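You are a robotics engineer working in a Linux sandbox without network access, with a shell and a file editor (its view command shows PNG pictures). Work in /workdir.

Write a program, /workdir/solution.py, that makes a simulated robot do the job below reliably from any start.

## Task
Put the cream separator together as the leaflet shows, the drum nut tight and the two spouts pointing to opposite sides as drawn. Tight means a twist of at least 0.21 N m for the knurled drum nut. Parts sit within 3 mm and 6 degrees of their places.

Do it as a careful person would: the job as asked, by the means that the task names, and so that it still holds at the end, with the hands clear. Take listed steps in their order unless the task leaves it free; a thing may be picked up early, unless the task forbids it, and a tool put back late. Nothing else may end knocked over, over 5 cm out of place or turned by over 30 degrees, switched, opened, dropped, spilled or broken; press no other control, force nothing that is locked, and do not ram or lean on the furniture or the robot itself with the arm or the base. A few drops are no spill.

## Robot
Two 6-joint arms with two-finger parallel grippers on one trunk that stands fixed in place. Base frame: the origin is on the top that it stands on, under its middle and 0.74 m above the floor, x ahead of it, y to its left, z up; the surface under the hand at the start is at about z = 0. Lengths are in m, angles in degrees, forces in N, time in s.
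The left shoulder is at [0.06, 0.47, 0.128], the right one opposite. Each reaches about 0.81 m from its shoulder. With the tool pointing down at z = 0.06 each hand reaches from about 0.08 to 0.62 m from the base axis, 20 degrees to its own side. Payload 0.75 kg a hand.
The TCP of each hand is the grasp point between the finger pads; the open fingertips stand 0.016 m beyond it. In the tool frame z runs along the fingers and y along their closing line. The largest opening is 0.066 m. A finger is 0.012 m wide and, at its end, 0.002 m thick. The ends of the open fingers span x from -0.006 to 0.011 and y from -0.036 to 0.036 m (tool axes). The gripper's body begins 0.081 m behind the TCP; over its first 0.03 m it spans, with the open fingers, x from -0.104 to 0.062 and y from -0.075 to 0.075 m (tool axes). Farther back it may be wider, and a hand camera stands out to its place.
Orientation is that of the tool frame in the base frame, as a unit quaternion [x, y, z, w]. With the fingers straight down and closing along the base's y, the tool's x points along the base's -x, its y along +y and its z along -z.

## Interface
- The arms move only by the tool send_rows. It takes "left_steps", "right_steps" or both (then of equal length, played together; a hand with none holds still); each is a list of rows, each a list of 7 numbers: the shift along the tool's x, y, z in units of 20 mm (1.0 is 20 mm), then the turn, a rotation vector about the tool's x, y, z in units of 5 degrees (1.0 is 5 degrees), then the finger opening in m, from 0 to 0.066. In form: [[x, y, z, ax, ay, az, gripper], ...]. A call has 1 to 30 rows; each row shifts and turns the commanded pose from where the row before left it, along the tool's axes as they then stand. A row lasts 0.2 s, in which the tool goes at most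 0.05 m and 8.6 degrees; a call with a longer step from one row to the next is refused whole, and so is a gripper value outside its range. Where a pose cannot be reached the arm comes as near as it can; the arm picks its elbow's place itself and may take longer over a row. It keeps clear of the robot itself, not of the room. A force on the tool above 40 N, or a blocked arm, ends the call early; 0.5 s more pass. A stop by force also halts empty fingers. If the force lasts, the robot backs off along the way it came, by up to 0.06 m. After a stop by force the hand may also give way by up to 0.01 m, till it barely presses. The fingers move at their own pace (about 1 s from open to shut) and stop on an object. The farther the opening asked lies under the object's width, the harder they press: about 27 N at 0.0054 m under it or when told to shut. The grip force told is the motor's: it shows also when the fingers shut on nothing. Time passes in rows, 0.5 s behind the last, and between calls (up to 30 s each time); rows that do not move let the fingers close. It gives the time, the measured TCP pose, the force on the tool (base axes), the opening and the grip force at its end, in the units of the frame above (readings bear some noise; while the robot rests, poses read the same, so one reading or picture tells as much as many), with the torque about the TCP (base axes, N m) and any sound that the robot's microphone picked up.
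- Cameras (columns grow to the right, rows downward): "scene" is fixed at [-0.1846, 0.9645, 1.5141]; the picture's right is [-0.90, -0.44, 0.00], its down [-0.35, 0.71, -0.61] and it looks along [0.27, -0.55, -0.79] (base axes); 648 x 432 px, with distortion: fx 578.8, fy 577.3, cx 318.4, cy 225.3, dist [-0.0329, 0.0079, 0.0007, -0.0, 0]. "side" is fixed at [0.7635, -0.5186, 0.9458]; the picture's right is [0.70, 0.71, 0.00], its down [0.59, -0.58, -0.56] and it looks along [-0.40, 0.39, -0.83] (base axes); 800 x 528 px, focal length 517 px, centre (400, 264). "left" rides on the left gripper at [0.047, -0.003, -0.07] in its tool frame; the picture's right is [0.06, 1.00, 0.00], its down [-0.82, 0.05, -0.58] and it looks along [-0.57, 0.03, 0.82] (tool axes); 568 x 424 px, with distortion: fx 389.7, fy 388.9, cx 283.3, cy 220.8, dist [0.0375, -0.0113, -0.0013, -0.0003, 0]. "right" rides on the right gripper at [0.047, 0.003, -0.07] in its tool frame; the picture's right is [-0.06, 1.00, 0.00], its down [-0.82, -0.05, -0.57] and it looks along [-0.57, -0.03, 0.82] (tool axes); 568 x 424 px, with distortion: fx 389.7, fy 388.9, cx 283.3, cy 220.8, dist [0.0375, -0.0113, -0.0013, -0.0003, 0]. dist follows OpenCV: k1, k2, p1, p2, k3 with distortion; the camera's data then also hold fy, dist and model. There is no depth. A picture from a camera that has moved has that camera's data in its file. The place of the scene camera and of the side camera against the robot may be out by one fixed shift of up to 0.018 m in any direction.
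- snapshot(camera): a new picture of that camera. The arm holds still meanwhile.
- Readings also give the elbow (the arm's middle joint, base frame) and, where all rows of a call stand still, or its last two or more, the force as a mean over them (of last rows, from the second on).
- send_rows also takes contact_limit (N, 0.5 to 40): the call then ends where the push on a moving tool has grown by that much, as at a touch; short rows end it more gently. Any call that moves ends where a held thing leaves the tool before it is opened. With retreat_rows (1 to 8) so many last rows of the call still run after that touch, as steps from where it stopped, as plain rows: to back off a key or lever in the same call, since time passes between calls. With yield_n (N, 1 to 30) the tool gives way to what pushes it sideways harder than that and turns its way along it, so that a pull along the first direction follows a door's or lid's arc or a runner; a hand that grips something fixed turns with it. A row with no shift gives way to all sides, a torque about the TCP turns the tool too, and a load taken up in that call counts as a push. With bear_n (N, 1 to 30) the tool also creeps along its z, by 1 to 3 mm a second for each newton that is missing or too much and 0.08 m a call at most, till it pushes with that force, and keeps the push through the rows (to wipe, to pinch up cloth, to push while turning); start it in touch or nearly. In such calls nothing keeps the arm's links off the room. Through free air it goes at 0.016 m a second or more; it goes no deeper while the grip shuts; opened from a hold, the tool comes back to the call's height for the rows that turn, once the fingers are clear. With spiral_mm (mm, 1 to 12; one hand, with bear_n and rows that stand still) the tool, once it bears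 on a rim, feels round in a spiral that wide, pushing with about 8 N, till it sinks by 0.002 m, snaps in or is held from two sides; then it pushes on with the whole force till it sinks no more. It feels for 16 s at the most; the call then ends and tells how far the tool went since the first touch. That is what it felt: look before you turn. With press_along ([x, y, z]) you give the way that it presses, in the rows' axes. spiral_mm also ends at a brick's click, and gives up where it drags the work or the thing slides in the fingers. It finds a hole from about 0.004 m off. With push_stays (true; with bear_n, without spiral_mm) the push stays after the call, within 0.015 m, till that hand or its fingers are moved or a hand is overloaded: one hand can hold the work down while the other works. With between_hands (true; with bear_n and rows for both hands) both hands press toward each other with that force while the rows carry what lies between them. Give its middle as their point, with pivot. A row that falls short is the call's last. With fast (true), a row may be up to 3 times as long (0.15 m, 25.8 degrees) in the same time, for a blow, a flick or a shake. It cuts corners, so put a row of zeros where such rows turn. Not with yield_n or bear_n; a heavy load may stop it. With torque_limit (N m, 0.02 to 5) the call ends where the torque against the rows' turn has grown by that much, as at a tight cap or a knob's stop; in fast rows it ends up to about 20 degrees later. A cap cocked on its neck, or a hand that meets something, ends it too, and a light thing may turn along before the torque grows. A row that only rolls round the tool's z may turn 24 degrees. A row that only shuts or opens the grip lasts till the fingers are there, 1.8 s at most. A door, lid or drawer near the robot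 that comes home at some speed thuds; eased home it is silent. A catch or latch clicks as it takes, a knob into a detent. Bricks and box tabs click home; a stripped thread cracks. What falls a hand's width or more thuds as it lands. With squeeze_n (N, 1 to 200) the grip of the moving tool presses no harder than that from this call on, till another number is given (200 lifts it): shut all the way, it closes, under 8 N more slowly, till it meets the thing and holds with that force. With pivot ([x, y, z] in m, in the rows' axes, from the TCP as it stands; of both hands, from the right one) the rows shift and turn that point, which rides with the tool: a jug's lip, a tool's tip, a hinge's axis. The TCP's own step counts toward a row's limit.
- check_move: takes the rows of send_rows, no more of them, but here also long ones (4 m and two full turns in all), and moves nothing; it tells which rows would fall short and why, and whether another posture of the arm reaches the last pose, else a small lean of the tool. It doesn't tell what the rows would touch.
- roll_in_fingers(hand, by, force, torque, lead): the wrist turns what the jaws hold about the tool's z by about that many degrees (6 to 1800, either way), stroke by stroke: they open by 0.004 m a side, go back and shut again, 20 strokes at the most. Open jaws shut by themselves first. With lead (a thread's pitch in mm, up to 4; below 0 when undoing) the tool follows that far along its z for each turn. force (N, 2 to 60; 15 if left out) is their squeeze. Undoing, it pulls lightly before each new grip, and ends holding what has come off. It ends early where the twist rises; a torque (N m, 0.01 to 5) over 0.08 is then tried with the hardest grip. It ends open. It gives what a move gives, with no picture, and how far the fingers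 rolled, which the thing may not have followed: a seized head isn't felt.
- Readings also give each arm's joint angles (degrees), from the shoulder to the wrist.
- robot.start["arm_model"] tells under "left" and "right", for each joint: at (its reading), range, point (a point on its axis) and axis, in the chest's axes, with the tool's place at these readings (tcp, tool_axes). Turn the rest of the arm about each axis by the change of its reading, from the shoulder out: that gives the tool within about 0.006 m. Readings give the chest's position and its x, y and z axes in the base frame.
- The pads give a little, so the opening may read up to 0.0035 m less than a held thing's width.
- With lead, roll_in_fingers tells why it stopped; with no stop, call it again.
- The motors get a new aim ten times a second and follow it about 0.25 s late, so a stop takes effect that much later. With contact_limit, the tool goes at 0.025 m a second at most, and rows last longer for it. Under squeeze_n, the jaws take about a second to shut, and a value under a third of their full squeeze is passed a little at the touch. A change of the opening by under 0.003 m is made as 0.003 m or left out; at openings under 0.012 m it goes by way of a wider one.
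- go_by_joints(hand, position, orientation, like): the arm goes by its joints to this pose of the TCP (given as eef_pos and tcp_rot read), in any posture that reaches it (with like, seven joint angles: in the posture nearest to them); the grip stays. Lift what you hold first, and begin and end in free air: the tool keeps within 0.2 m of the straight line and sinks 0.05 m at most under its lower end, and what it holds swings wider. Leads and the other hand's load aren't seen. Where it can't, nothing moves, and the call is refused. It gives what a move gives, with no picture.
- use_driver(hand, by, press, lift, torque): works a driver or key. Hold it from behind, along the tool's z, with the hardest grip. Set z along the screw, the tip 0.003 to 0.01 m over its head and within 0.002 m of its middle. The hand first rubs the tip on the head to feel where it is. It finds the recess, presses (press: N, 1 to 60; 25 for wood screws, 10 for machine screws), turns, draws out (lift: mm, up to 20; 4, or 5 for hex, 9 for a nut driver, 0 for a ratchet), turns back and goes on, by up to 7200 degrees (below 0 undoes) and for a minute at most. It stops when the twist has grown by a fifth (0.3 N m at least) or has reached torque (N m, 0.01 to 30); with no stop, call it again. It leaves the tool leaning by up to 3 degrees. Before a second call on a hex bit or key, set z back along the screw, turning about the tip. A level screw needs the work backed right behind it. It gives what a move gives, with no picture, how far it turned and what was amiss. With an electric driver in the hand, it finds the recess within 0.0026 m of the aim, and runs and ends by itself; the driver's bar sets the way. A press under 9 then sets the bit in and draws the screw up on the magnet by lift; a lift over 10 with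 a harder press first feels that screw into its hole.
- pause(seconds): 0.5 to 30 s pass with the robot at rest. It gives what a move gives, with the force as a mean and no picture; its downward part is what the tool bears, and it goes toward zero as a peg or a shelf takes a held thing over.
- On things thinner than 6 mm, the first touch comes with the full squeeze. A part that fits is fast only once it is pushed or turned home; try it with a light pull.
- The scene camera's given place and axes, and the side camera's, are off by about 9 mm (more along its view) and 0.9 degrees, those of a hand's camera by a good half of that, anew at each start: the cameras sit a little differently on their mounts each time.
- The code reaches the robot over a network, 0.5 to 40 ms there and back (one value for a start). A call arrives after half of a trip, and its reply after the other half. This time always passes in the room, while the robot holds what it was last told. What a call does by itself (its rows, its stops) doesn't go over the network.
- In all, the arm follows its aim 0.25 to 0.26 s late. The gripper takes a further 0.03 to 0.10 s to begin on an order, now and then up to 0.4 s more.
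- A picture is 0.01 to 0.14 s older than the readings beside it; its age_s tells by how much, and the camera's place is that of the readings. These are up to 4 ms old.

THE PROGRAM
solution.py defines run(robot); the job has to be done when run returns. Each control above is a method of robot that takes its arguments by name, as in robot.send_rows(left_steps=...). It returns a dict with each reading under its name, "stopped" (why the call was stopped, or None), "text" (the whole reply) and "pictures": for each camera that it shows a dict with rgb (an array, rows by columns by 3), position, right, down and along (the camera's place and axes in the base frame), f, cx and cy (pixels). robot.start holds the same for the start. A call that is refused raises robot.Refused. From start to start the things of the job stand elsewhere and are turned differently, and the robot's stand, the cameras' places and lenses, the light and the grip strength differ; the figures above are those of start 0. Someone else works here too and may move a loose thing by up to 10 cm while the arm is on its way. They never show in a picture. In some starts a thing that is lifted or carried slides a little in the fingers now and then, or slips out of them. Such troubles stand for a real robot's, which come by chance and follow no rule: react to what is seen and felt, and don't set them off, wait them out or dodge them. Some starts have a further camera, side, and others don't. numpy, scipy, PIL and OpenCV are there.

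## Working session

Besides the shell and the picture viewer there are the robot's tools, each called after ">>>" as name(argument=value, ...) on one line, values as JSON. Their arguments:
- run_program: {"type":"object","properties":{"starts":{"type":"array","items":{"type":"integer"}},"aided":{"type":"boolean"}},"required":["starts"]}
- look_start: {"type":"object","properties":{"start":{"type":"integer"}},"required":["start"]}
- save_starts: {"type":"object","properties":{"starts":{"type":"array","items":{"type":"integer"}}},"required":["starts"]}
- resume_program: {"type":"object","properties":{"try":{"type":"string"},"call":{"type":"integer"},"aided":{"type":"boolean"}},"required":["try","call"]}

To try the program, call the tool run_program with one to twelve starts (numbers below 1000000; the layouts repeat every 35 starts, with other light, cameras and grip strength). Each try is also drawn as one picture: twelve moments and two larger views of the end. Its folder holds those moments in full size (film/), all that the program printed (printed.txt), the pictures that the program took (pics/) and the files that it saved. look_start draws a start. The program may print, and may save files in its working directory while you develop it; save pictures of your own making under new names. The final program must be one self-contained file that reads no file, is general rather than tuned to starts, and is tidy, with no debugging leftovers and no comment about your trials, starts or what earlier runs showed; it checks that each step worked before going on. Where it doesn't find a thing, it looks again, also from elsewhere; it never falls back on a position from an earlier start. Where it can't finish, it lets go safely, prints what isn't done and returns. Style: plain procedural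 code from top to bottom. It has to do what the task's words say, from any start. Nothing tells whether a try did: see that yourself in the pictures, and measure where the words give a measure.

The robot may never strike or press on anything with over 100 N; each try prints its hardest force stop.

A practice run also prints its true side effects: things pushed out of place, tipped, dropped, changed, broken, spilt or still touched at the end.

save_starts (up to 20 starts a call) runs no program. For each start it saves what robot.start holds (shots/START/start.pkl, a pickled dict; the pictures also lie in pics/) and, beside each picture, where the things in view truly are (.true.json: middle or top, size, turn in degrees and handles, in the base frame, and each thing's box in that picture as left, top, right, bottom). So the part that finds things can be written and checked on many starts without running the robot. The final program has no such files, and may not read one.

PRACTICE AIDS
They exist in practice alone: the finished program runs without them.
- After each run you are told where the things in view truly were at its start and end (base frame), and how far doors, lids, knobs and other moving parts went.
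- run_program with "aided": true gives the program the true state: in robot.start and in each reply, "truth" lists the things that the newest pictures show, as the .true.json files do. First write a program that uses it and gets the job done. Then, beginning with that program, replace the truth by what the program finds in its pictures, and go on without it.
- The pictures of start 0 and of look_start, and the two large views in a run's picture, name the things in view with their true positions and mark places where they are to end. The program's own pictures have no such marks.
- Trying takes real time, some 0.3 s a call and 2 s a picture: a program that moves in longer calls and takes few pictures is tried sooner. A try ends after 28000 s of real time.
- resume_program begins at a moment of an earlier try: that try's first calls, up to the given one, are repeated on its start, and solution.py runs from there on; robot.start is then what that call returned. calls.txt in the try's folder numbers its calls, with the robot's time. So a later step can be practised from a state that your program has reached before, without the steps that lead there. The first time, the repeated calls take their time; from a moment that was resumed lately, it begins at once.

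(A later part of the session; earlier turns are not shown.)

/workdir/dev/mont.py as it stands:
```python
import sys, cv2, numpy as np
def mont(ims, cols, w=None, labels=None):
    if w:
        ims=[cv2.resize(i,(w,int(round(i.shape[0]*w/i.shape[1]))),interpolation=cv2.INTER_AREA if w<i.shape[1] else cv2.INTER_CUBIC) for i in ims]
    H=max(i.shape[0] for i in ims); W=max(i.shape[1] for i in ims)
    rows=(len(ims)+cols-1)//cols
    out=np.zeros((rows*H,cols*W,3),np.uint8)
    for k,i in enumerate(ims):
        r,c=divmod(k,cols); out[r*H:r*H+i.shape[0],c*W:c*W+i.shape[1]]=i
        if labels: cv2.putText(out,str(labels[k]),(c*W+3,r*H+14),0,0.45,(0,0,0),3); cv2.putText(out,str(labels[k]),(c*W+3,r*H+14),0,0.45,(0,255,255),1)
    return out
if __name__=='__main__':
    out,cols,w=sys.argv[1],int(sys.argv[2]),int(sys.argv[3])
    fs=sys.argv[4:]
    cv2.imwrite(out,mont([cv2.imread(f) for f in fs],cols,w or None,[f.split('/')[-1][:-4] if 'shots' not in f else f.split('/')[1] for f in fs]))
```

```bash
cd /workdir/runs && for k in 8 9 10; do echo "== $k"; grep -vE ' view |CHECKP|^ |settle|fingers' 019_start$k/notes.txt | cut -c1-175 | grep -vE 'SURVEY' | tail -75; done
```

```text
== 8
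45 88   yaw base True 0.0 -> -0.77
45 88   yaw cream spout True 0.0 -> -97.76
45 88   yaw seal True 0.0 -> -27.85
45 88   yaw skim spout True 0.0 -> -91.34
45 88 PLAN skim spout [ 322. -239.    0.] ('right', 'tilt', 0, 'pick', -62, 'place', 118, 'cost', 1.4) cpu 0.24
57 116   held right q 0.68 share 0.16 change [ 1.69 -3.99 -3.89] [4.41 0.72 0.74] fit-hold [ 0.51 -0.4   0.83] lean [-4.09 -1.17] w 6.1
59 118   held right q 0.64 share 0.15 change [ 0.21 -0.01 -0.27] [-0.04 -0.16  0.27] fit-hold [ 0.36 -0.42  0.41] lean [ 0.07 -0.16] w 6.1
66 134   state lower [10.   6.8] [-0.36 -0.36  3.98] yaw 89.36 lean [-0.01  0.1 ] F [0.5, 0.5, 2.0] M [-0.14, 0.15, -0.03] w 6.1
67 135   state lower [3.2 5.5] [0.15 0.3  0.54] yaw 89.37 lean [-0.1   0.05] F [2.4, 0.8, 9.2] M [-0.04, 0.25, 0.0] w 5.8
71 140 SEAT skim spout True 65 [ 0.17 -0.79 65.84] lean [ 0.1 -0.2] mate [0. 0.]
71 140 PLAN cream spout [ 458. -234.    0.] ('right', 'tilt', 7, 'pick', 11, 'place', 18, 'cost', 0.6) cpu 0.25
80 155   held right q 0.59 share 0.16 change [-1.93  0.91 -2.03] [-1.25 -1.86  0.32] fit-hold [-0.35  0.37  0.76] lean [-1.56 -1.8 ] w 6.8
82 157   held right q 0.63 share 0.16 change [ 0.33  0.26 -0.36] [-0.15  0.18 -0.16] fit-hold [-0.59  0.23  0.43] lean [ 0.11 -0.09] w 6.8
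85 164   state lower [10.   8.4] [-0.28  0.39  2.41] yaw -90.67 lean [-0.15 -0.06] F [9.5, 9.7, 2.4] M [-0.13, 0.13, 0.0] w 6.5
86 166   state lower [1.6 3.9] [0.06 1.11 1.57] yaw -90.69 lean [-0.4  -0.28] F [9.1, 9.2, 4.1] M [-0.13, 0.13, -0.02] w 6.5
90 170 SEAT cream spout True 125 [ -0.2    0.03 125.98] lean [-0.21 -0.07] mate [ 0.06 -0.7 ]
90 170 PLAN chamber [ 420. -501.    0.] ('right', 'tilt', 14, 'pick', 0, 'place', 68, 'cost', 1.1) cpu 0.43
100 190   held right q 0.63 share 0.26 change [-1.81  0.58  0.14] [-0.04 -0.5  -1.26] fit-hold [ 0.03 -0.46 -0.38] lean [-0.73 -0.56] w 3.2
103 197   state lower [10.  8.] [-0.73 -0.37  1.18] yaw 68.17 lean [ 0.03 -0.16] F [7.1, 10.4, 2.2] M [-0.14, 0.09, -0.06] w 3.2
104 198   state lower [2.  2.7] [-0.29  0.16  0.3 ] yaw 68.16 lean [-0.14 -0.39] F [6.5, 9.2, 3.2] M [-0.17, 0.04, -0.02] w 3.2
108 203 SEAT chamber True 171 [ -0.4   -0.43 171.09] lean [-0.25 -0.42] mate [-0.26 -0.02]
108 203 PLAN float [532.  11.   0.] ('left', 'tilt', 42, 'pick', -75, 'place', -57, 'cost', 8.5) cpu 0.28
122 230   held left q 0.51 share 0.66 change [-0.62 -0.06 -0.41] [-0.07 -2.45  0.07] fit-hold [-0.09  0.71 -0.26] lean [-1.63  2.04] w 14.8
124 232   held left q 0.49 share 0.68 change [0.51 0.33 0.17] [-2.26  3.57  1.79] fit-hold [0.11 0.12 0.01] lean [-0.24 -4.56] w 14.8
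126 233   held left q 0.46 share 0.67 change [-0.16 -0.27 -0.62] [-0.47  0.52 -1.39] fit-hold [-0.06  0.57  0.5 ] lean [1.04 0.01] w 14.8
133 247   state lower [11.  10.1] [ 0.08 -0.28  1.38] yaw 18.19 lean [0.15 0.29] F [7.1, -9.4, 3.1] M [0.16, 0.03, -0.04] w 14.8
134 248   state lower [0.9 2.9] [ 0.33 -0.47  1.47] yaw 18.13 lean [-0.13  0.62] F [7.5, -10.6, 4.0] M [0.21, 0.04, -0.01] w 14.8
138 253 SEAT float True 183 [  2.69   2.18 183.09] lean [-0.09  0.19] mate [-0.45 -0.2 ]
138 253 NOT SEATED, going on
138 253 PLAN bowl [ 627. -489.    0.] ('right', 'tilt', 14, 'pick', 0, 'place', 98, 'cost', 1.4) cpu 0.22
150 281   held right q 0.68 share 0.18 change [3.43 0.94 1.33] [-1.16 -0.82  2.47] fit-hold [-0.09 -0.14  0.38] lean [ 1.87 -0.56] w 2.5
153 288   state lower [11.   6.2] [-0.78  0.24  4.5 ] yaw 98.23 lean [-0.06 -0.12] F [6.7, 9.0, 2.8] M [-0.19, 0.29, 0.02] w 2.5
154 290   state lower [4.8 6. ] [-0.68 -0.13  2.08] yaw 98.15 lean [-0.34 -0.17] F [3.3, 3.9, -1.9] M [0.08, 0.09, 0.01] w 2.5
158 295 SEAT bowl True 201 [ -0.61  -0.58 203.04] lean [0.02 0.05] mate [0.1  0.24]
158 295 PLAN tap [ 194. -180.    0.] ('right', 'tilt', 28, 'pick', 60, 'place', 48, 'cost', 2.8) cpu 0.09
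168 315   held right q 0.71 share 0.53 change [ 1.26 -1.28 -2.82] [ 1.25  3.79 -0.46] fit-hold [-0.37  0.67  0.11] lean [1.26 3.81] w 20.9
170 316   held right q 0.68 share 0.53 change [ 0.03 -0.05  0.05] [-0.04  0.29 -0.15] fit-hold [-0.39  0.4   0.12] lean [0.07 0.34] w 20.9
177 331   state lower [27.   7.5] [ 0.39 -0.48 25.31] yaw -11.56 lean [-0.67 -0.33] F [6.7, 6.9, 6.4] M [-0.08, 0.15, -0.04] w 20.9
178 332   state press {'rows': 5, 'bear_n': 2} [ 0.18 -0.51 25.31] yaw -11.56 lean [-0.68 -0.39] F [5.2, 6.5, 7.0] M [-0.17, 0.16, -0.02] w 20.9
179 349   state press {'rows': 2, 'bear_n': 5, 'spiral_mm': 3} [ 3.08  1.51 22.45] yaw -13.04 lean [-2.28 -2.28] F [-2.3, -3.2, 6.5] M [-0.05, 0.19, 0.01] w 20.9
179 349 MISHAP the tap does not go in
183 354   held right q 0.75 share 0.48 change [-0.67  0.79 -5.83] [-1.64  1.8   0.88] fit-hold [-0.24  0.82  1.08] lean [2.59 0.09] w 20.9
185 355   held right q 0.78 share 0.49 change [-0.28  0.31 -0.1 ] [-1.09  0.1  -1.44] fit-hold [-0.09  0.33  0.28] lean [-0.14 -0.01] w 20.9
187 359   held left q 0.62 share 1.00 change [-3.    3.02  2.98] [ 0.03 -2.16  0.98] fit-hold [ 0.96  1.11 -0.04] lean [-1.36 -1.97] w 20.9
193 373   state lower [27.  8.] [ 0.24 -0.24 27.57] yaw -11.53 lean [-0.94 -0.83] F [6.6, 7.1, 8.0] M [-0.18, 0.15, -0.02] w 20.9
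194 374   state press {'rows': 5, 'bear_n': 2} [ 0.14 -0.18 27.58] yaw -11.52 lean [-0.98 -0.86] F [7.5, 7.7, 8.3] M [-0.11, 0.12, 0.06] w 20.9
195 391   state press {'rows': 2, 'bear_n': 5, 'spiral_mm': 3} [ 3.87  1.26 24.25] yaw -11.08 lean [-2.73 -2.67] F [2.3, 3.4, 15.7] M [-0.2, 0.13, -0.06] w 20.9
195 391 MISHAP the tap does not go in
199 395   held right q 0.87 share 0.48 change [  5.46  -5.83 -10.08] [ 1.14  9.13 -0.31] fit-hold [-0.58  0.07  0.04] lean [5.29 7.51] w 20.9
201 397   held right q 0.86 share 0.49 change [ 0.14 -0.13  0.1 ] [ 0.02  0.08 -0.02] fit-hold [-0.15  0.28  0.04] lean [ 0.14 -0.06] w 20.9
203 401   held left q 0.54 share 1.00 change [-2.38  4.56  5.06] [ 0.92 -1.48  1.91] fit-hold [0.44 0.29 0.83] lean [-0.56 -1.65] w 20.9
208 413   state lower [27.  8.] [-0.49  0.35 26.3 ] yaw -11.29 lean [-0.94 -0.46] F [2.2, 2.6, 1.4] M [0.08, -0.22, 0.02] w 20.9
209 414   state press {'rows': 5, 'bear_n': 2} [-0.78  0.39 26.29] yaw -11.28 lean [-1.06 -0.73] F [3.8, 5.2, 5.4] M [-0.03, -0.01, -0.03] w 20.9
210 431   state press {'rows': 2, 'bear_n': 5, 'spiral_mm': 3} [ 1.89  2.93 22.59] yaw -10.68 lean [-2.78 -2.32] F [0.6, 0.2, 10.8] M [0.26, -0.28, -0.01] w 20.9
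210 431 MISHAP the tap does not go in
== 9
43 82   yaw cream spout True 0.0 -> -90.18
43 82   yaw skim spout True 0.0 -> -89.45
43 82 PLAN skim spout [ 328. -211.    0.] ('right', 'tilt', 0, 'pick', -61, 'place', 119, 'cost', 1.4) cpu 0.24
55 111   held right q 0.68 share 0.18 change [ 3.47 -3.1  -3.33] [3.66 0.85 1.99] fit-hold [ 0.17 -0.55  0.62] lean [-3.72 -0.36] w 6.1
57 113   held right q 0.64 share 0.18 change [ 0.23  0.02 -0.33] [ 0.07 -0.01  0.18] fit-hold [-0.05  0.3   0.76] lean [-0.04  0.2 ] w 6.1
62 124   state lower [10.   8.9] [0.97 0.25 4.05] yaw 89.74 lean [-0.34 -0.16] F [1.0, 1.2, 3.8] M [-0.18, 0.15, 0.02] w 6.1
63 126   state lower [1.1 5.6] [0.92 0.42 0.28] yaw 89.74 lean [-0.33 -0.15] F [1.0, 1.2, 9.5] M [-0.15, 0.28, -0.01] w 6.1
67 130 SEAT skim spout True 65 [ 0.73  0.42 65.57] lean [ 0.02 -0.19] mate [0. 0.]
67 130 PLAN cream spout [ 457. -234.    0.] ('right', 'tilt', 7, 'pick', 18, 'place', 19, 'cost', 0.5) cpu 0.27
71 137 MISHAP the cream spout is not where it was
72 139 PLAN cream spout [ 457. -235.    0.] ('right', 'tilt', 7, 'pick', 18, 'place', 19, 'cost', 0.5) cpu 0.25
74 141 MISHAP the cream spout is not where it was
75 143 PLAN cream spout [ 390. -236.    0.] ('right', 'tilt', 0, 'pick', 69, 'place', -21, 'cost', 0.9) cpu 0.19
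84 158   held right q 0.54 share 0.18 change [-2.68  0.4  -0.26] [-0.95  0.83  2.62] fit-hold [ 0.49 -0.14 -0.89] lean [ 0.33 -1.12] w 6.5
87 166   state lower [10.   8.1] [0.56 0.61 3.86] yaw -90.05 lean [-0.23 -0.11] F [2.6, 3.1, -0.4] M [0.0, -0.02, 0.01] w 6.5
88 167   state lower [1.9 5.4] [-0.01 -0.18 -0.39] yaw -90.03 lean [-0.22 -0.05] F [8.4, 8.9, 4.9] M [-0.2, 0.25, 0.01] w 6.5
92 172 SEAT cream spout True 125 [  0.19   0.57 125.47] lean [-0.08 -0.04] mate [0.81 0.55]
92 172 PLAN chamber [ 292. -474.    0.] ('right', 'tilt', 7, 'pick', 15, 'place', 99, 'cost', 0.9) cpu 0.45
101 189   held right q 0.61 share 0.32 change [ 0.14  0.87 -0.28] [ 0.2  -0.26  0.18] fit-hold [-0.43 -0.45 -0.5 ] lean [-0.06 -0.43] w 1.9
108 204   state lower [10.  5.] [-0.12  0.69  6.59] yaw 83.5 lean [-0.08 -0.11] F [7.3, 8.2, 3.0] M [-0.15, 0.18, 0.04] w 1.9
109 205   state press {'rows': 5, 'bear_n': 2} [-0.36  0.47  0.34] yaw 83.37 lean [-0.13 -0.2 ] F [8.5, 9.3, 6.2] M [-0.07, 0.17, 0.0] w 1.9
110 206   state lower [0.3 1.8] [-0.04  0.66  0.62] yaw 84.14 lean [-0.31 -0.16] F [-4.3, -6.1, -1.1] M [0.15, -0.16, -0.05] w 1.9
115 212 SEAT chamber True 171 [ -0.16   1.56 170.69] lean [ 0.09 -0.46] mate [0.25 0.53]
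115 212 PLAN float [ 544. -115.    0.] ('right', 'tilt', 21, 'pick', 90, 'place', 49, 'cost', 2.5) cpu 0.2
127 233   held right q 0.64 share 0.65 change [-0.67  0.62  0.56] [-0.1  -1.33  0.23] fit-hold [ 0.29 -0.09 -0.12] lean [-0.82 -1.28] w 14.8
131 242   state lower [11.   6.1] [0.12 0.5  5.09] yaw -41.37 lean [-0.18 -0.01] F [7.8, 7.9, 3.8] M [-0.12, 0.21, -0.01] w 14.8
132 243   state lower [4.9 6.6] [0.17 0.64 0.03] yaw -41.36 lean [-0.3  -0.15] F [8.3, 9.1, 3.1] M [-0.14, 0.17, 0.0] w 14.8
136 247 SEAT float True 183 [ -0.38   1.33 183.66] lean [-0.21 -0.26] mate [-0.02  1.61]
136 247 PLAN bowl [ 615. -466.    0.] ('right', 'tilt', 14, 'pick', 15, 'place', 99, 'cost', 0.8) cpu 0.2
146 267   held right q 0.91 share 0.22 change [-7.74 -0.14 -0.62] [-0.04  0.06 -4.38] fit-hold [ 0.62 -0.64 -0.19] lean [-0.75  0.04] w 2.3
150 277   state lower [11.  6.] [0.15 0.34 5.21] yaw 83.46 lean [ 0.07 -0.04] F [8.1, 9.4, 4.2] M [-0.2, 0.33, 0.05] w 2.3
151 278   state lower [5.  6.7] [-0.54 -0.38  1.89] yaw 83.35 lean [-0.06 -0.28] F [6.7, 7.6, 4.0] M [-0.19, 0.26, 0.03] w 2.3
155 284 SEAT bowl True 201 [ -0.02   0.15 203.45] lean [-0.02  0.04] mate [-0.01  1.59]
155 284 PLAN tap [ 114. -148.    0.] ('right', 'tilt', 28, 'pick', 75, 'place', 49, 'cost', 2.4) cpu 0.12
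164 303   held right q 0.74 share 0.51 change [ 1.96 -1.13 -2.72] [ 0.54  3.19 -0.15] fit-hold [-1.38  0.09 -0.33] lean [1.51 2.69] w 20.9
166 304   held right q 0.68 share 0.52 change [-0.02  0.42  0.1 ] [-0.14 -0.05  0.09] fit-hold [-0.73  0.42  0.07] lean [ 0.09 -0.33] w 20.9
170 312   state lower [27.   7.3] [-0.44 -0.36 24.75] yaw -26.27 lean [-0.36 -0.45] F [7.1, 7.1, 5.8] M [-0.17, 0.16, 0.03] w 20.9
171 314   state press {'rows': 5, 'bear_n': 2} [-0.16 -0.13 24.55] yaw -26.28 lean [-0.5  -0.55] F [7.1, 5.4, 6.7] M [-0.19, 0.23, 0.01] w 20.9
172 317   reply send_rows stopped in row 2 (right hand): it sank and bears again, or is held from two sides; the commanded pose is now the measured one
172 317   state press {'rows': 2, 'bear_n': 5, 'spiral_mm': 3} [0.31 0.29 8.3 ] yaw -26.2 lean [-1.16 -0.83] F [-1.3, -1.0, -1.1] M [-0.06, -0.06, -0.04] w 20.9
173 318   state lower [8.3 1.8] [2.21 1.66 7.93] yaw -26.33 lean [-0.16 -0.37] F [-4.6, -3.8, 4.0] M [-0.08, -0.04, -0.02] w 20.5
174 319   state lower [6.5 1.9] [2.08 1.59 7.86] yaw -26.34 lean [-0.04 -0.39] F [5.3, 6.3, 5.8] M [-0.13, 0.02, -0.04] w 20.5
175 321   state lower [4.6 9.4] [2.15 1.72 7.93] yaw -26.3 lean [-0.72 -1.19] F [5.0, 5.2, 11.8] M [-0.21, 0.1, -0.02] w 20.5
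176 322   state press {'rows': 5, 'bear_n': 2} [1.35 0.74 8.11] yaw -26.31 lean [-0.55 -1.04] F [2.4, 3.5, 8.3] M [-0.22, 0.11, -0.01] w 20.5
177 339   state press {'rows': 2, 'bear_n': 5, 'spiral_mm': 3} [1.36 1.35 5.25] yaw -27.01 lean [-1.91 -2.19] F [-1.8, -3.8, 3.7] M [0.26, -0.29, 0.02] w 20.5
177 339 MISHAP the tap does not go in
181 344   held right q 0.75 share 0.48 change [ 2.9  -0.03 -8.26] [-0.3   5.95  1.42] fit-hold [-1.55  2.33  0.55] lean [4.52 4.1 ] w 20.5
183 345   held right q 0.80 share 0.48 change [-0.77  0.9  -0.25] [ 0.59 -0.49  1.31] fit-hold [-0.44  1.24  0.71] lean [-0.11 -0.56] w 20.5
185 349   held left q 0.62 share 1.00 change [-3.11  4.14  3.26] [ 1.77 -1.24  1.86] fit-hold [ 0.65  2.14 -1.05] lean [-1.19 -1.38] w 20.5
193 366   state lower [27.   8.6] [-0.29  0.05 28.17] yaw -26.46 lean [-0.74 -0.99] F [5.8, 6.4, 9.0] M [-0.19, 0.14, 0.02] w 20.5
194 368   state press {'rows': 5, 'bear_n': 2} [-0.27 -0.03 28.11] yaw -26.5 lean [-0.88 -1.14] F [4.8, 4.6, 10.9] M [-0.2, 0.15, -0.04] w 20.5
195 374   reply send_rows stopped in row 2 (right hand): it sank and bears again, or is held from two sides; the commanded pose is now the measured one
195 374   state press {'rows': 2, 'bear_n': 5, 'spiral_mm': 3} [-2.07  2.72  9.71] yaw -26.47 lean [-1.51 -1.71] F [0.8, 1.9, 2.8] M [-0.16, 0.04, 0.01] w 20.5
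196 375   state lower [9.7 3.2] [ 0.09  0.64 10.22] yaw -26.41 lean [-0.22 -0.63] F [0.1, 1.0, 0.0] M [-0.14, 0.02, -0.04] w 20.5
197 377   state press {'rows': 5, 'bear_n': 2} [1.26 2.26 9.92] yaw -26.37 lean [-0.61 -1.13] F [5.2, 5.4, 6.9] M [-0.26, 0.11, 0.03] w 20.5
198 394   state press {'rows': 2, 'bear_n': 5, 'spiral_mm': 3} [2.04 2.09 6.5 ] yaw -27.02 lean [-2.39 -3.93] F [-3.4, -3.4, 2.5] M [0.36, -0.23, -0.04] w 20.9
199 396   state lower [6.5 8. ] [1.32 1.42 7.02] yaw -25.96 lean [-0.34 -0.7 ] F [2.2, 1.7, 16.5] M [-0.16, 0.2, -0.02] w 20.9
200 397   state press {'rows': 5, 'bear_n': 2} [0.18 0.23 6.94] yaw -25.9 lean [ 0.09 -0.21] F [-2.0, -2.9, 5.8] M [0.02, 0.15, -0.04] w 20.9
201 414   state press {'rows': 2, 'bear_n': 5, 'spiral_mm': 3} [1.6  1.36 4.83] yaw -25.79 lean [-0.41 -1.16] F [1.8, 1.4, 15.9] M [-0.02, 0.19, 0.0] w 20.9
201 414 MISHAP the tap does not go in
205 418   held right q 0.88 share 0.45 change [-2.7   0.22 -6.64] [-0.14  3.8   0.19] fit-hold [ 1.51 -0.77  0.5 ] lean [2.76 3.32] w 20.9
207 420   held right q 0.87 share 0.45 change [-0.06 -1.1  -0.19] [-0.04  0.32 -0.74] fit-hold [ 0.11 -0.33 -0.25] lean [0.25 0.54] w 20.9
209 424   held left q 0.75 share 1.00 change [-0.08 -0.31  1.18] [3.82 2.15 0.01] fit-hold [ 1.05  1.57 -0.22] lean [-0.79  3.89] w 20.9
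214 436   state lower [27.   7.1] [-0.35  0.15 21.59] yaw -26.37 lean [-0.06 -0.26] F [7.0, 5.6, 3.8] M [-0.13, 0.16, 0.07] w 20.5
215 437   state lower [19.9  8.6] [-0.55  0.2  12.12] yaw -26.34 lean [ 0.04 -0.08] F [7.0, 6.5, 3.7] M [-0.23, 0.16, 0.0] w 20.5
216 439   state lower [11.3  5.6] [-0.42 -0.05 10.64] yaw -26.17 lean [-0.52 -0.44] F [6.6, 5.1, 4.6] M [-0.23, 0.09, 0.04] w 20.5
217 440   state press {'rows': 5, 'bear_n': 2} [-0.38  0.06 10.65] yaw -26.18 lean [-0.61 -0.58] F [6.4, 5.5, 4.9] M [-0.17, 0.07, 0.02] w 20.5
218 457   state press {'rows': 2, 'bear_n': 5, 'spiral_mm': 3} [2.29 3.27 8.6 ] yaw -25.51 lean [-2.37 -2.87] F [0.8, 0.3, 12.6] M [-0.23, 0.16, 0.05] w 20.9
219 458   state lower [8.6 2.6] [0.66 1.37 9.04] yaw -26.77 lean [-0.62 -0.73] F [-8.1, -6.5, 12.2] M [0.2, -0.18, -0.01] w 20.5
220 460   state press {'rows': 5, 'bear_n': 2} [0.84 1.26 9.37] yaw -26.57 lean [0.   0.22] F [-6.9, -5.6, 8.6] M [0.28, -0.24, -0.02] w 20.5
221 476   state press {'rows': 2, 'bear_n': 5, 'spiral_mm': 3} [-0.84 -1.13  7.42] yaw -25.77 lean [0.84 0.92] F [-2.5, -0.8, 8.1] M [0.12, -0.15, -0.08] w 20.9
222 478   state lower [7.4 8.9] [-0.17  0.17  7.1 ] yaw -27.53 lean [-0.64 -0.97] F [4.5, 4.3, 9.3] M [-0.1, 0.23, 0.05] w 20.5
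223 480   state press {'rows': 5, 'bear_n': 2} [-0.36  0.    7.08] yaw -27.52 lean [-0.59 -0.93] F [-0.1, 2.4, 2.7] M [0.25, -0.09, -0.09] w 20.5
224 497   state press {'rows': 2, 'bear_n': 5, 'spiral_mm': 3} [2.24 1.29 4.59] yaw -26.83 lean [-2.09 -1.69] F [-2.3, -2.5, 5.2] M [0.18, -0.28, -0.07] w 20.5
224 497 MISHAP the tap does not go in
== 10
43 89   yaw base True 0.0 -> -0.87
43 89   yaw cream spout True 0.0 -> -96.86
43 89   yaw seal True 0.0 -> -0.81
43 89   yaw skim spout True 0.0 -> -90.78
43 89 PLAN skim spout [ 221. -300.    0.] ('right', 'tilt', 0, 'pick', -62, 'place', 118, 'cost', 1.4) cpu 0.22
55 118   held right q 0.65 share 0.11 change [ 3.04 -3.15 -2.61] [3.59 1.41 1.24] fit-hold [ 0.14 -0.73 -0.11] lean [-3.88 -0.34] w 5.6
57 120   held right q 0.61 share 0.12 change [ 0.51 -0.09  0.08] [0.07 0.06 0.33] fit-hold [-0.05 -0.05 -0.17] lean [-0.12  0.31] w 5.5
61 129   state lower [10.   7.5] [-0.09 -0.38  1.55] yaw 88.94 lean [-0.17  0.21] F [1.8, 3.3, 3.4] M [-0.12, 0.17, 0.04] w 5.5
62 130   state lower [2.5 3.1] [-0.52 -0.83  0.38] yaw 88.94 lean [-0.12  0.28] F [5.2, 3.6, 11.3] M [-0.03, 0.3, 0.03] w 5.5
66 135 SEAT skim spout True 65 [ 0.12 -0.75 65.98] lean [ 0.02 -0.27] mate [0. 0.]
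66 135 PLAN cream spout [ 354. -197.    0.] ('right', 'tilt', 7, 'pick', 22, 'place', 28, 'cost', 0.5) cpu 0.29
76 153   held right q 0.66 share 0.13 change [-4.25  0.82 -1.  ] [-0.92 -0.42  3.06] fit-hold [ 0.07 -0.19 -1.07] lean [ 0.21 -1.26] w 5.3
83 168   state lower [10.   9.4] [ 0.39 -0.2   1.86] yaw -91.06 lean [-0.04  0.11] F [10.5, 9.0, 3.6] M [-0.12, 0.15, 0.0] w 5.3
84 170   state lower [0.6 3.4] [1.14 0.32 0.49] yaw -91.14 lean [-0.24 -0.02] F [9.2, 9.4, 4.5] M [-0.07, 0.15, 0.05] w 5.3
88 174 SEAT cream spout True 125 [  0.36  -0.77 126.14] lean [-0.21 -0.09] mate [ 0.01 -0.75]
88 174 PLAN chamber [ 393. -592.    0.] ('right', 'tilt', 7, 'pick', -30, 'place', 8, 'cost', 0.9) cpu 0.47
99 196   held right q 0.57 share 0.14 change [-3.37  0.17 -0.54] [-0.12 -0.75  2.36] fit-hold [-0.25  0.1  -0.51] lean [-1.12 -0.32] w 2.9
103 205   state lower [10.   7.6] [0.66 1.15 5.38] yaw 38.33 lean [-0.38 -0.2 ] F [7.9, 8.8, 3.9] M [-0.11, 0.1, -0.02] w 2.9
104 207   state press {'rows': 5, 'bear_n': 2} [0.69 1.33 0.81] yaw 38.45 lean [-0.64 -0.46] F [8.8, 9.7, 6.9] M [-0.16, 0.19, -0.02] w 2.9
105 208   state lower [0.8 2.3] [ 0.37 -0.39  0.78] yaw 38.22 lean [-0.   -0.25] F [-6.8, -5.9, 3.2] M [0.02, -0.19, 0.04] w 2.9
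110 213 SEAT chamber True 171 [  0.65  -0.18 171.92] lean [ 0.07 -0.12] mate [ 0.37 -0.78]
110 213 PLAN float [ 518. -141.    0.] ('right', 'tilt', 14, 'pick', 90, 'place', 48, 'cost', 2.3) cpu 0.22
119 232   held right q 0.58 share 0.63 change [-1.46  0.4  -4.04] [-0.03 -1.44 -0.37] fit-hold [ 0.98  0.04 -0.45] lean [-1.11 -1.01] w 15.0
123 240   state lower [11.   7.5] [0.05 0.11 4.28] yaw -41.71 lean [0.01 0.09] F [10.0, 11.2, 4.6] M [-0.16, 0.05, 0.06] w 15.0
124 242   state lower [3.5 5.8] [0.06 0.08 1.64] yaw -41.76 lean [-0.28 -0.25] F [8.6, 10.5, 4.2] M [-0.17, 0.1, 0.01] w 15.0
128 245 SEAT float True 183 [ -0.84  -0.68 184.31] lean [-0.95 -1.62] mate [ 0.62 -0.18]
128 245 PLAN bowl [ 609. -529.    0.] ('right', 'tilt', 14, 'pick', -15, 'place', 8, 'cost', 0.8) cpu 0.21
138 265   held right q 0.69 share 0.08 change [ 7.53 -1.47  0.64] [ 0.56 -0.38 -4.99] fit-hold [-0.12 -0.38 -0.75] lean [-0.78  1.54] w 2.0
141 272   state lower [11.   8.2] [0.17 0.16 3.32] yaw 23.45 lean [-0.14  0.12] F [10.3, 9.5, 5.3] M [-0.18, 0.15, -0.03] w 2.0
142 274   state lower [2.8 4.8] [ 0.36 -0.29  3.13] yaw 23.12 lean [-0.62 -0.26] F [9.2, 6.9, 6.6] M [-0.17, 0.25, -0.04] w 1.8
143 275   state press {'rows': 5, 'bear_n': 2} [ 0.29 -0.39  3.25] yaw 23.16 lean [-0.77 -0.37] F [6.8, 5.1, 3.0] M [-0.05, 0.08, 0.0] w 1.8
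144 291   reply send_rows stopped in row 2 (right hand): it sank and bears again, or is held from two sides; the commanded pose is now the measured one
144 291   state press {'rows': 2, 'bear_n': 5, 'spiral_mm': 3} [ 6.4  11.99 -6.91] yaw 22.57 lean [-3.32 -4.63] F [4.4, 3.3, 7.1] M [0.14, 0.41, 0.12] w 2.3
149 297 SEAT bowl False 201 [  0.64  -0.23 201.  ] lean [0. 0.] mate [ 0.62 -0.14]
149 297 NOT SEATED, going on
149 297 PLAN tap [ 481. -437.    0.] ('right', 'tilt', 28, 'pick', 0, 'place', 48, 'cost', 2.0) cpu 0.1
161 323   held right q 0.62 share 0.46 change [-0.32  1.83 -1.98] [-1.08  0.38  0.59] fit-hold [ 0.32 -0.13  1.01] lean [ 1.34 -0.75] w 21.1
168 337   state lower [27.  10.6] [ 0.92 -0.74 29.87] yaw 48.37 lean [-1.46 -1.18] F [6.1, 6.3, 15.1] M [-0.15, 0.19, 0.03] w 20.8
169 339   state press {'rows': 5, 'bear_n': 2} [-0.4  -1.71 29.78] yaw 48.38 lean [-1.27 -0.92] F [2.2, 1.5, 8.4] M [-0.19, 0.17, 0.01] w 20.8
170 356   state press {'rows': 2, 'bear_n': 5, 'spiral_mm': 3} [-3.01 -2.05 25.59] yaw 48.3 lean [-1.27 -1.46] F [-5.7, -7.7, 1.7] M [-0.05, 0.12, 0.06] w 20.7
170 356 MISHAP the tap does not go in
174 359   held right q 0.68 share 0.45 change [ 6.97 -1.36 -6.13] [ 0.22  3.99 -1.15] fit-hold [0.27 1.33 1.4 ] lean [1.95 3.4 ] w 20.8
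176 361   held right q 0.72 share 0.44 change [-2.22  0.16 -0.48] [ 1.31 -2.85  2.42] fit-hold [0.36 0.11 4.09] lean [-1.36 -1.33] w 20.8
178 365 MISHAP the tap is not seen in the hand
182 371   held right q 0.77 share 0.45 change [-1.19 -0.18 -2.77] [ 0.21 -0.74  0.33] fit-hold [ 1.06  0.46 -0.14] lean [-0.5  -0.68] w 20.8
184 375 MISHAP the tap is not seen in the hand
```

View /workdir/runs/019_start9/film.png

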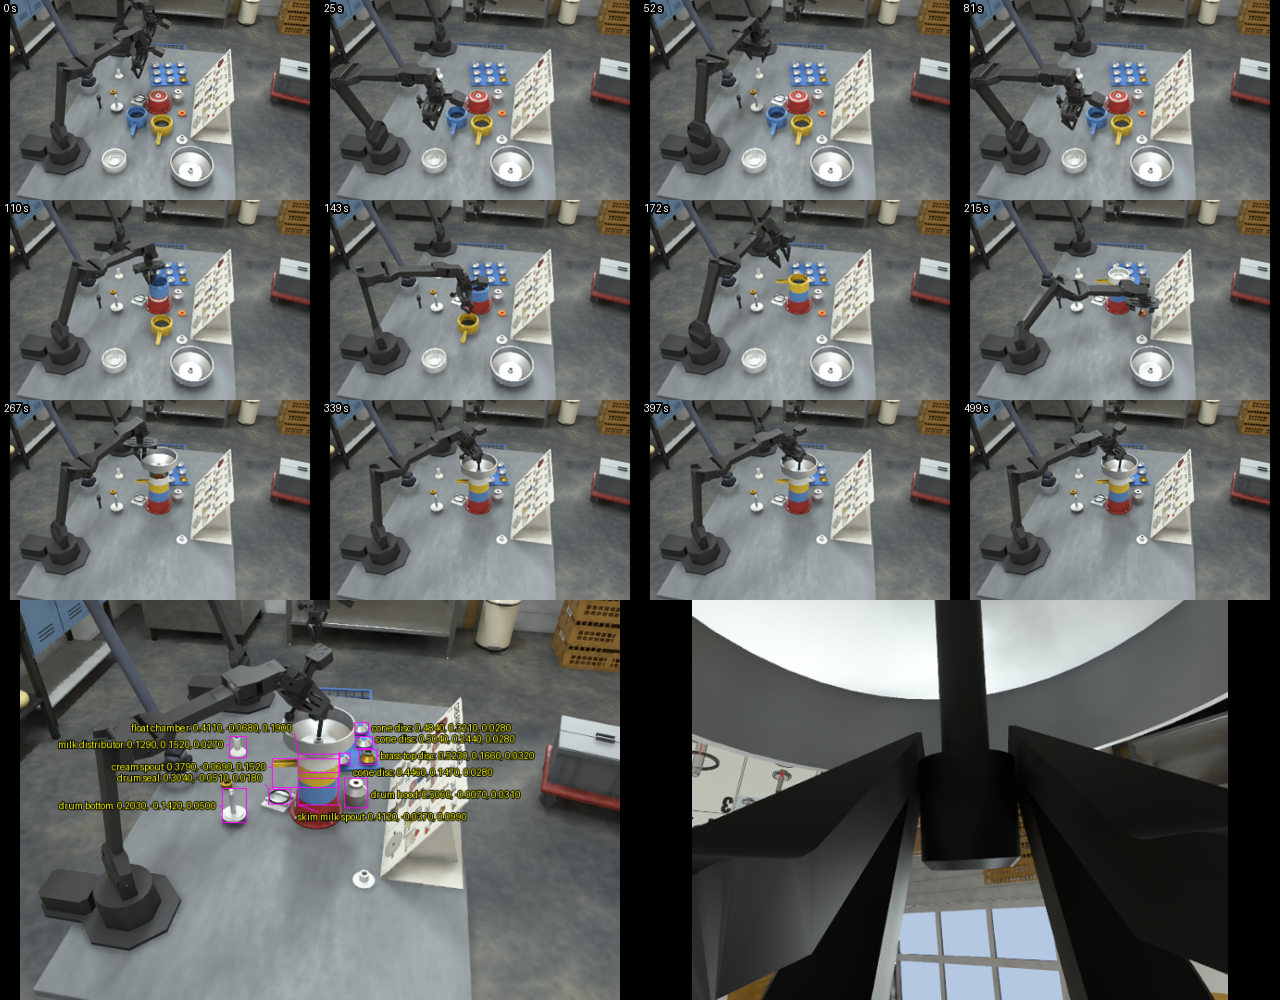

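```bash
cd /workdir/runs && ls 019_start9 019_start9/ov 019_start9/film; ls ../dev/v | head -80
```

```text
019_start9:
calls.txt
ck
film
film.png
log.pkl
notes.txt
ov
pics
printed.txt
solution.py
vw

019_start9/film:
00_0s.png
01_25s.png
02_52s.png
03_81s.png
04_110s.png
05_143s.png
06_172s.png
07_215s.png
08_267s.png
09_339s.png
10_397s.png
11_499s.png

019_start9/ov:
0008.jpg
0010.jpg
0012.jpg
0015.jpg
0017.jpg
0019.jpg
0021.jpg
0023.jpg
0025.jpg
0027.jpg
0029.jpg
0032.jpg
0034.jpg
0036.jpg
0038.jpg
0040.jpg
0043.jpg
0045.jpg
0047.jpg
0049.jpg
0055.jpg
0057.jpg
0067.jpg
0069.jpg
0071.jpg
0074.jpg
0077.jpg
0079.jpg
0084.jpg
0092.jpg
0094.jpg
0096.jpg
0101.jpg
0115.jpg
0117.jpg
0119.jpg
0127.jpg
0136.jpg
0138.jpg
0140.jpg
0146.jpg
0155.jpg
0157.jpg
0159.jpg
0164.jpg
0166.jpg
0181.jpg
0183.jpg
0185.jpg
0205.jpg
0207.jpg
0209.jpg
0.png
1.png
2.png
3.png
a.jpg
a.png
b.png
m.png
```

```bash
cd /workdir && python dev/mont.py dev/v/m.png 3 1700 runs/019_start9/ov/{0155,0157,0159,0166,0185,0209}.jpg
```

```text
(no output)
```

View /workdir/dev/v/m.png

```text
read_image /workdir/dev/v/m.png failed: ret.returncode=1, ret.stderr=b'convert: the picture is 5100x2538 pixels; each side may be at most 4096\n'
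```

```bash
cd /workdir && python dev/mont.py dev/v/m.png 3 568 runs/019_start9/ov/{0155,0157,0159,0166,0185,0209}.jpg
```

```text
(no output)
```

View /workdir/dev/v/m.png

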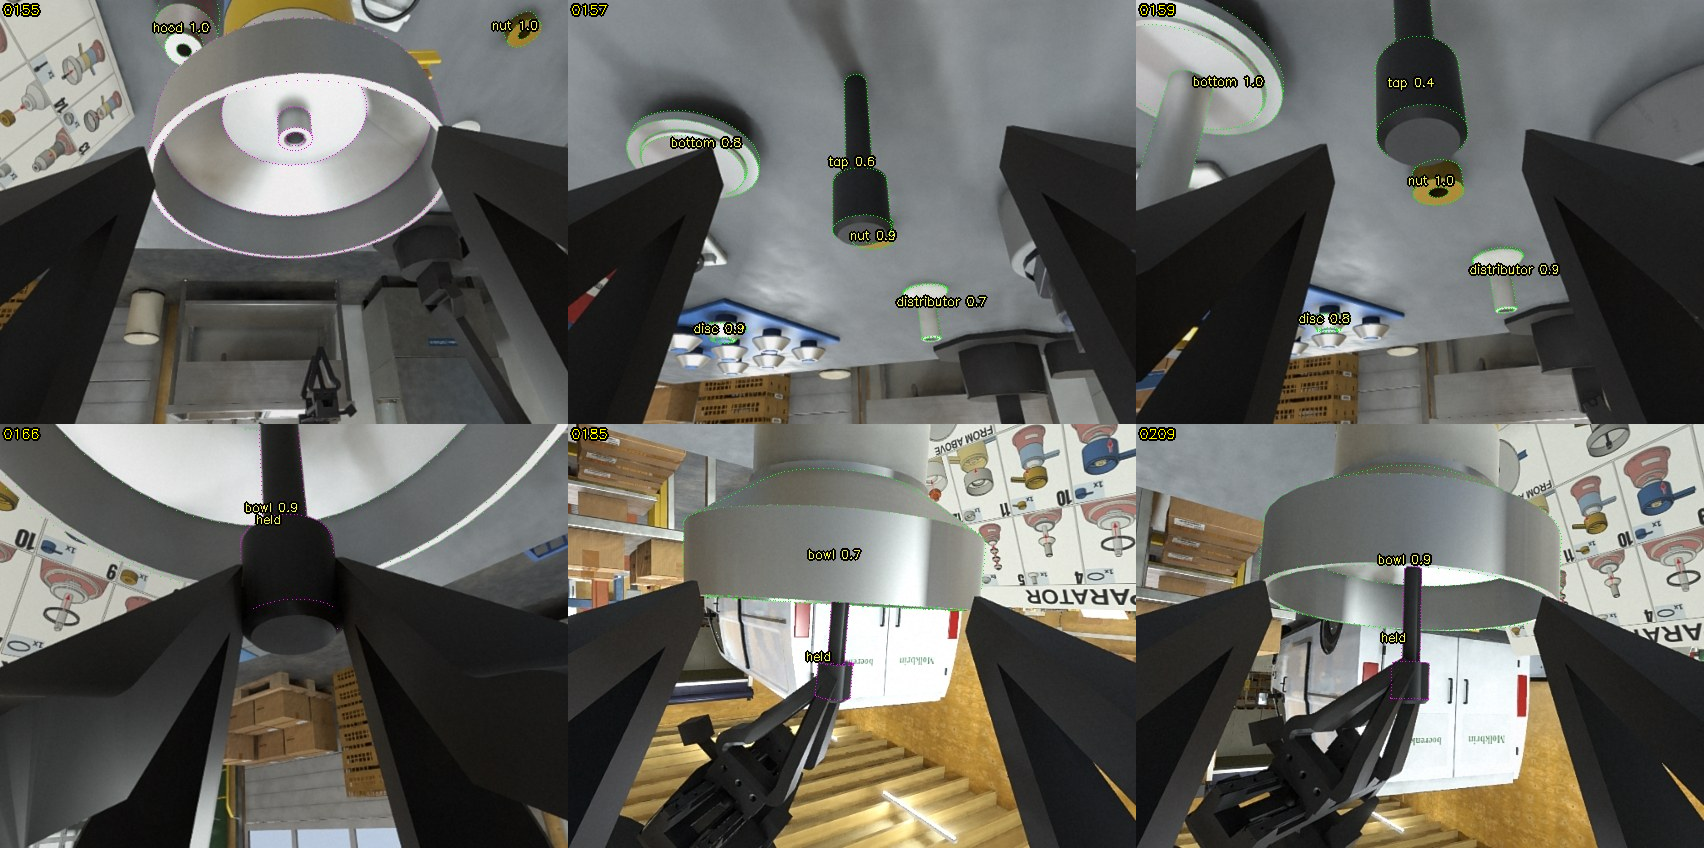

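```bash
cd /workdir/runs && for k in 5 6; do echo "== $k"; grep -vE ' view |CHECKP|^ |fingers' 019_start$k/notes.txt | cut -c1-200 | tail -48; done; grep SURVEY 019_start{5,6}/notes.txt | grep -v CHECK | cut -c1-900
```

```text
== 5
49 94   yaw base True 0.0 -> -0.22
49 94   yaw seal True 0.0 -> -16.24
49 94   yaw cream spout True 0.0 -> -94.07
49 94   yaw skim spout True 0.0 -> -33.04
49 94 SURVEY 20 missing [] base [409. -70.] h1.1 yaw -0|hood [498. -19.] h4.0|float [545.  86.] h3.0|distributor [333.  28.] h5.4|seal [260. -77.] h4.6 yaw -16|tap [ 480. -158.] h4.5|cream spout [ 456
49 94 PLAN bottom [236. 258.   0.] ('left', 'tilt', 42, 'pick', -135, 'place', -57, 'cost', 6.7) cpu 0.28
57 113   settle 0 first [-0.15  0.07 -0.08] end [-0.15  0.07 -0.08] [0.03 0.11 0.25]
61 120   held left q 0.80 share 0.76 change [-1.44 -0.48 -0.55] [-0.08 -0.43  0.05] fit-hold [-0.28  1.21  0.14] lean [-0.19  0.31] w 12.7
63 125   held right q 0.57 share 1.00 change [-1.03  8.23  0.36] [-0.23 -0.07 -0.87] fit-hold [-0.32 -0.8  -0.72] lean [0.01 0.76] w 12.7
63 125   yaw bottom True 78.39 -> 118.64
65 133   settle 0 first [ 0.15 -0.17 -0.45] end [ 0.15 -0.17 -0.45] [ 0.24 -0.18  0.12]
66 134   state lower [16.  7.] [ 0.66 -1.71 13.82] yaw 89.72 lean [0.04 0.62] F [3.7, -2.5, 8.1] M [0.26, 0.13, -0.1] w 12.7
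67 136   state press {'rows': 5, 'bear_n': 2} [ 0.62 -1.73 13.82] yaw 89.73 lean [0.06 0.64] F [-2.7, 2.1, 3.4] M [-0.1, -0.06, 0.1] w 12.7
68 153   state press {'rows': 2, 'bear_n': 5, 'spiral_mm': 3} [-1.69 -0.01 12.65] yaw 89.75 lean [-0.19  0.67] F [-6.9, 8.8, 1.9] M [-0.05, -0.22, 0.13] w 12.7
68 153 MISHAP the bottom does not go in
72 156 MISHAP the bottom is not seen in the hand
74 158 MISHAP the bottom is not seen in the hand
== 6
45 91   yaw base True 0.0 -> 0.38
45 91   yaw seal True 0.0 -> 30.06
45 91   yaw cream spout True 0.0 -> 89.1
45 91   yaw skim spout True 0.0 -> -2.57
45 91 SURVEY 18 missing [] base [415. -66.] h1.0 yaw 0|seal [300. -83.] h5.2 yaw 30|bowl [ 566. -446.] h1.8|bottom [505. -27.] h3.2|nut [391.  70.] h4.7|tap [ 483. -290.] h3.3|hood [519.  80.] h3.7|ho
45 91 PLAN bottom [505. -27.   0.] ('right', 'tilt', 21, 'pick', 45, 'place', 49, 'cost', 3.1) cpu 0.35
52 103   reply send_rows stopped in row 3 (right hand): the force on the tool changed by as much as was asked; the commanded pose now lies on the row's line, as far along as the tool got
52 103 PLAN bottom [505. -27.   0.] ('right', 'tilt', 21, 'pick', 45, 'place', 49, 'cost', 3.0) cpu 0.32
58 109   reply send_rows stopped in row 4 (right hand): the force on the tool changed by as much as was asked; the commanded pose now lies on the row's line, as far along as the tool got
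59 112 PLAN bottom [505. -27.   0.] ('right', 'tilt', 21, 'pick', 45, 'place', 49, 'cost', 3.0) cpu 0.31
65 119   reply send_rows stopped in row 4 (right hand): the force on the tool changed by as much as was asked; the commanded pose now lies on the row's line, as far along as the tool got
019_start5/notes.txt:49 94 SURVEY 20 missing [] base [409. -70.] h1.1 yaw -0|hood [498. -19.] h4.0|float [545.  86.] h3.0|distributor [333.  28.] h5.4|seal [260. -77.] h4.6 yaw -16|tap [ 480. -158.] h4.5|cream spout [ 456. -258.] h3.3 yaw -94|holder [ 559. -296.] h1.4|nut [259.  69.] h4.8|top disc [519. 170.] h1.6|disc [439. 171.] h2.3|disc [439. 251.] h2.9|disc [358. 172.] h1.7|disc [359. 252.] h1.7|disc [520. 250.] h1.8|bottom [236. 258.] h1.2|bowl [ 446. -539.] h2.4|skim spout [ 216. -246.] h3.7 yaw -33|disc [360. 332.] h2.5|disc [440. 332.] h1.7|disc [521. 331.] h1.5|chamber [ 242. -526.] h1.3 leaflet [599.  32.] 2
019_start6/notes.txt:45 91 SURVEY 18 missing [] base [415. -66.] h1.0 yaw 0|seal [300. -83.] h5.2 yaw 30|bowl [ 566. -446.] h1.8|bottom [505. -27.] h3.2|nut [391.  70.] h4.7|tap [ 483. -290.] h3.3|hood [519.  80.] h3.7|holder [ 567. -291.] h1.8|cream spout [ 370. -324.] h2.6 yaw 89|float [ 485. -126.] h3.2|top disc [441. 173.] h1.9|disc [361. 175.] h2.4|disc [363. 255.] h2.8|disc [443. 253.] h3.9|disc [281. 177.] h4.6|disc [283. 257.] h2.7|disc [445. 333.] h4.5|disc [365. 335.] h3.5|distributor [141. -93.] h3.6|skim spout [ 139. -232.] h1.7 yaw -3|chamber [ 277. -487.] h1.4|disc [285. 337.] h1.9 leaflet [597. -16.] 3
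```

```bash
cd /workdir/runs && grep -E ' view ' 019_start5/notes.txt | cut -c1-260; python ../dev/mont.py ../dev/v/m.png 3 568 019_start5/ov/{0051,0053,0055,0061,0063,0072}.jpg; ls 019_start5/ov | tail -9;  ls 019_start6/ov | tail -9
```

```text
16 27   view 8 left play [-0.01  0.   -0.   -0.01 -0.01  0.01] base:0.98[ 0.2 -0.2 -0.3] hood:0.99 float:0.95 distributor:0.96 seal:1.00 tap:0.75 missed []
16 27   view 10 left play [ 0.01 -0.   -0.    0.    0.01 -0.01] base:0.97[ 0.3 -0.4 -0.6] hood:1.00 seal:0.96 tap:0.71 cream spout:0.81 holder:0.73 missed []
16 27   view 16 left play [0.01 0.   0.01 0.   0.03 0.  ] base:0.87[ 0.1 -0.2 -0.6] hood:0.99 float:0.84 distributor:0.98 tap:0.87 cream spout:0.94 nut:0.99 missed []
23 45   view 19 right play [-0.01  0.01  0.01  0.   -0.    0.01] base:0.91[ 0.  -0.1 -0.3] hood:0.95 float:0.90 distributor:0.91 tap:0.57 top disc:0.86 disc:0.97 disc:0.84 missed []
23 45   view 21 right play [-0.01  0.    0.01 -0.    0.04  0.01] base:0.98[ 0.  -0.  -0.2] hood:0.94 distributor:0.96 nut:0.98 top disc:0.94 disc:0.91 disc:0.94 disc:0.93 disc:0.86 disc:0.79 bottom:0.90 missed []
23 45   view 23 right play [ 0.01  0.01 -0.01 -0.02 -0.04 -0.01] base:0.93[ 0.5  0.  -1.1] hood:0.96 float:0.98 distributor:0.96 tap:0.82 missed []
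25 52   view 25 right play [ 0.01  0.    0.02 -0.01  0.04 -0.  ] cream spout:0.82 bowl:0.98 missed []
27 57   view 27 right play [-0.01  0.    0.   -0.02  0.02  0.  ] distributor:0.89 seal:0.93 nut:1.00 skim spout:0.97 missed []
29 60   view 29 right play [ 0.01 -0.02  0.01  0.02  0.03 -0.01] distributor:0.96 nut:0.95 disc:0.93 disc:0.89 disc:0.95 bottom:0.96 disc:0.81 disc:0.85 disc:0.95 missed []
31 65   view 31 right play [-0.01 -0.    0.    0.01  0.01  0.01] bowl:0.99 chamber:0.80 missed []
34 70   view 34 left play [ 0.01 -0.01  0.01  0.07  0.04  0.02] disc:0.98 disc:0.96 disc:0.94 disc:0.95 disc:0.48 disc:0.98 missed []
36 72   view 36 left play [ 0.01 -0.   -0.01 -0.   -0.02 -0.  ] disc:0.83 missed []
38 77   view 38 left play [-0.   -0.   -0.   -0.03 -0.01  0.01] seal:0.97 skim spout:0.88 missed []
40 79   view 40 left play [ 0.    0.    0.   -0.01 -0.01 -0.  ] seal:0.96 skim spout:0.91 missed []
42 82   view 42 left play [ 0.01 -0.02 -0.01 -0.01  0.   -0.03] base:0.99[ 0.1 -0.1 -0.3] distributor:0.96 seal:0.96 cream spout:0.68 skim spout:0.98 missed []
44 84   view 44 left play [ 0.01 -0.01 -0.   -0.01  0.01 -0.03] base:0.99[ 0.1 -0.1 -0.1] distributor:0.96 seal:0.96 nut:0.99 skim spout:0.90 missed []
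47 90   view 47 right play [-0.    0.01  0.02 -0.01  0.01  0.02] base:0.97[-0.1 -0.5  0.3] tap:0.72 cream spout:0.95 holder:0.84 skim spout:0.98 missed []
49 94   view 49 right play [-0.01  0.    0.02  0.01  0.01  0.01] bowl:0.97 chamber:0.83 missed []
52 103   view 52 left play [-0.    0.03  0.02  0.01 -0.02 -0.01] base:0.91[ 0.2 -0.1 -0.2] hood:0.98 tap:0.74 cream spout:0.82 missed []
54 107   view 54 left play [-0.01  0.01  0.02  0.01 -0.02  0.  ] bottom:0.94 missed []
56 109   view 56 left play [-0.01  0.02  0.05  0.04  0.01  0.03] nut:0.94 bottom:0.91 missed []
61 120   view 61 left play [-0.    0.02 -0.   -0.   -0.02 -0.  ] cream spout:0.80 missed []
63 125   view 63 right play [-0.02  0.01 -0.02 -0.02 -0.03 -0.01] base:0.73[-1.1 -0.5  0.2] float:0.84 tap:0.53 top disc:0.59 missed []
0047.jpg
0049.jpg
0052.jpg
0054.jpg
0056.jpg
0061.jpg
0063.jpg
0072.jpg
0074.jpg
0042.jpg
0045.jpg
0047.jpg
0049.jpg
0051.jpg
0055.jpg
0057.jpg
0062.jpg
0064.jpg[ WARN:0@0.007] global loadsave.cpp:275 findDecoder imread_('019_start5/ov/0051.jpg'): can't open/read file: check file path/integrity
[ WARN:0@0.007] global loadsave.cpp:275 findDecoder imread_('019_start5/ov/0053.jpg'): can't open/read file: check file path/integrity
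[ WARN:0@0.007] global loadsave.cpp:275 findDecoder imread_('019_start5/ov/0055.jpg'): can't open/read file: check file path/integrity
Traceback (most recent call last):
  File "/workdir/runs/../dev/mont.py", line 15, in <module>
    cv2.imwrite(out,mont([cv2.imread(f) for f in fs],cols,w or None,[f.split('/')[-1][:-4] if 'shots' not in f else f.split('/')[1] for f in fs]))
                    ~~~~^^^^^^^^^^^^^^^^^^^^^^^^^^^^^^^^^^^^^^^^^^^^^^^^^^^^^^^^^^^^^^^^^^^^^^^^^^^^^^^^^^^^^^^^^^^^^^^^^^^^^^^^^^^^^^^^^^^^^^^^^
  File "/workdir/runs/../dev/mont.py", line 4, in mont
    ims=[cv2.resize(i,(w,int(round(i.shape[0]*w/i.shape[1]))),interpolation=cv2.INTER_AREA if w<i.shape[1] else cv2.INTER_CUBIC) for i in ims]
                                   ^^^^^^^
AttributeError: 'NoneType' object has no attribute 'shape'
```

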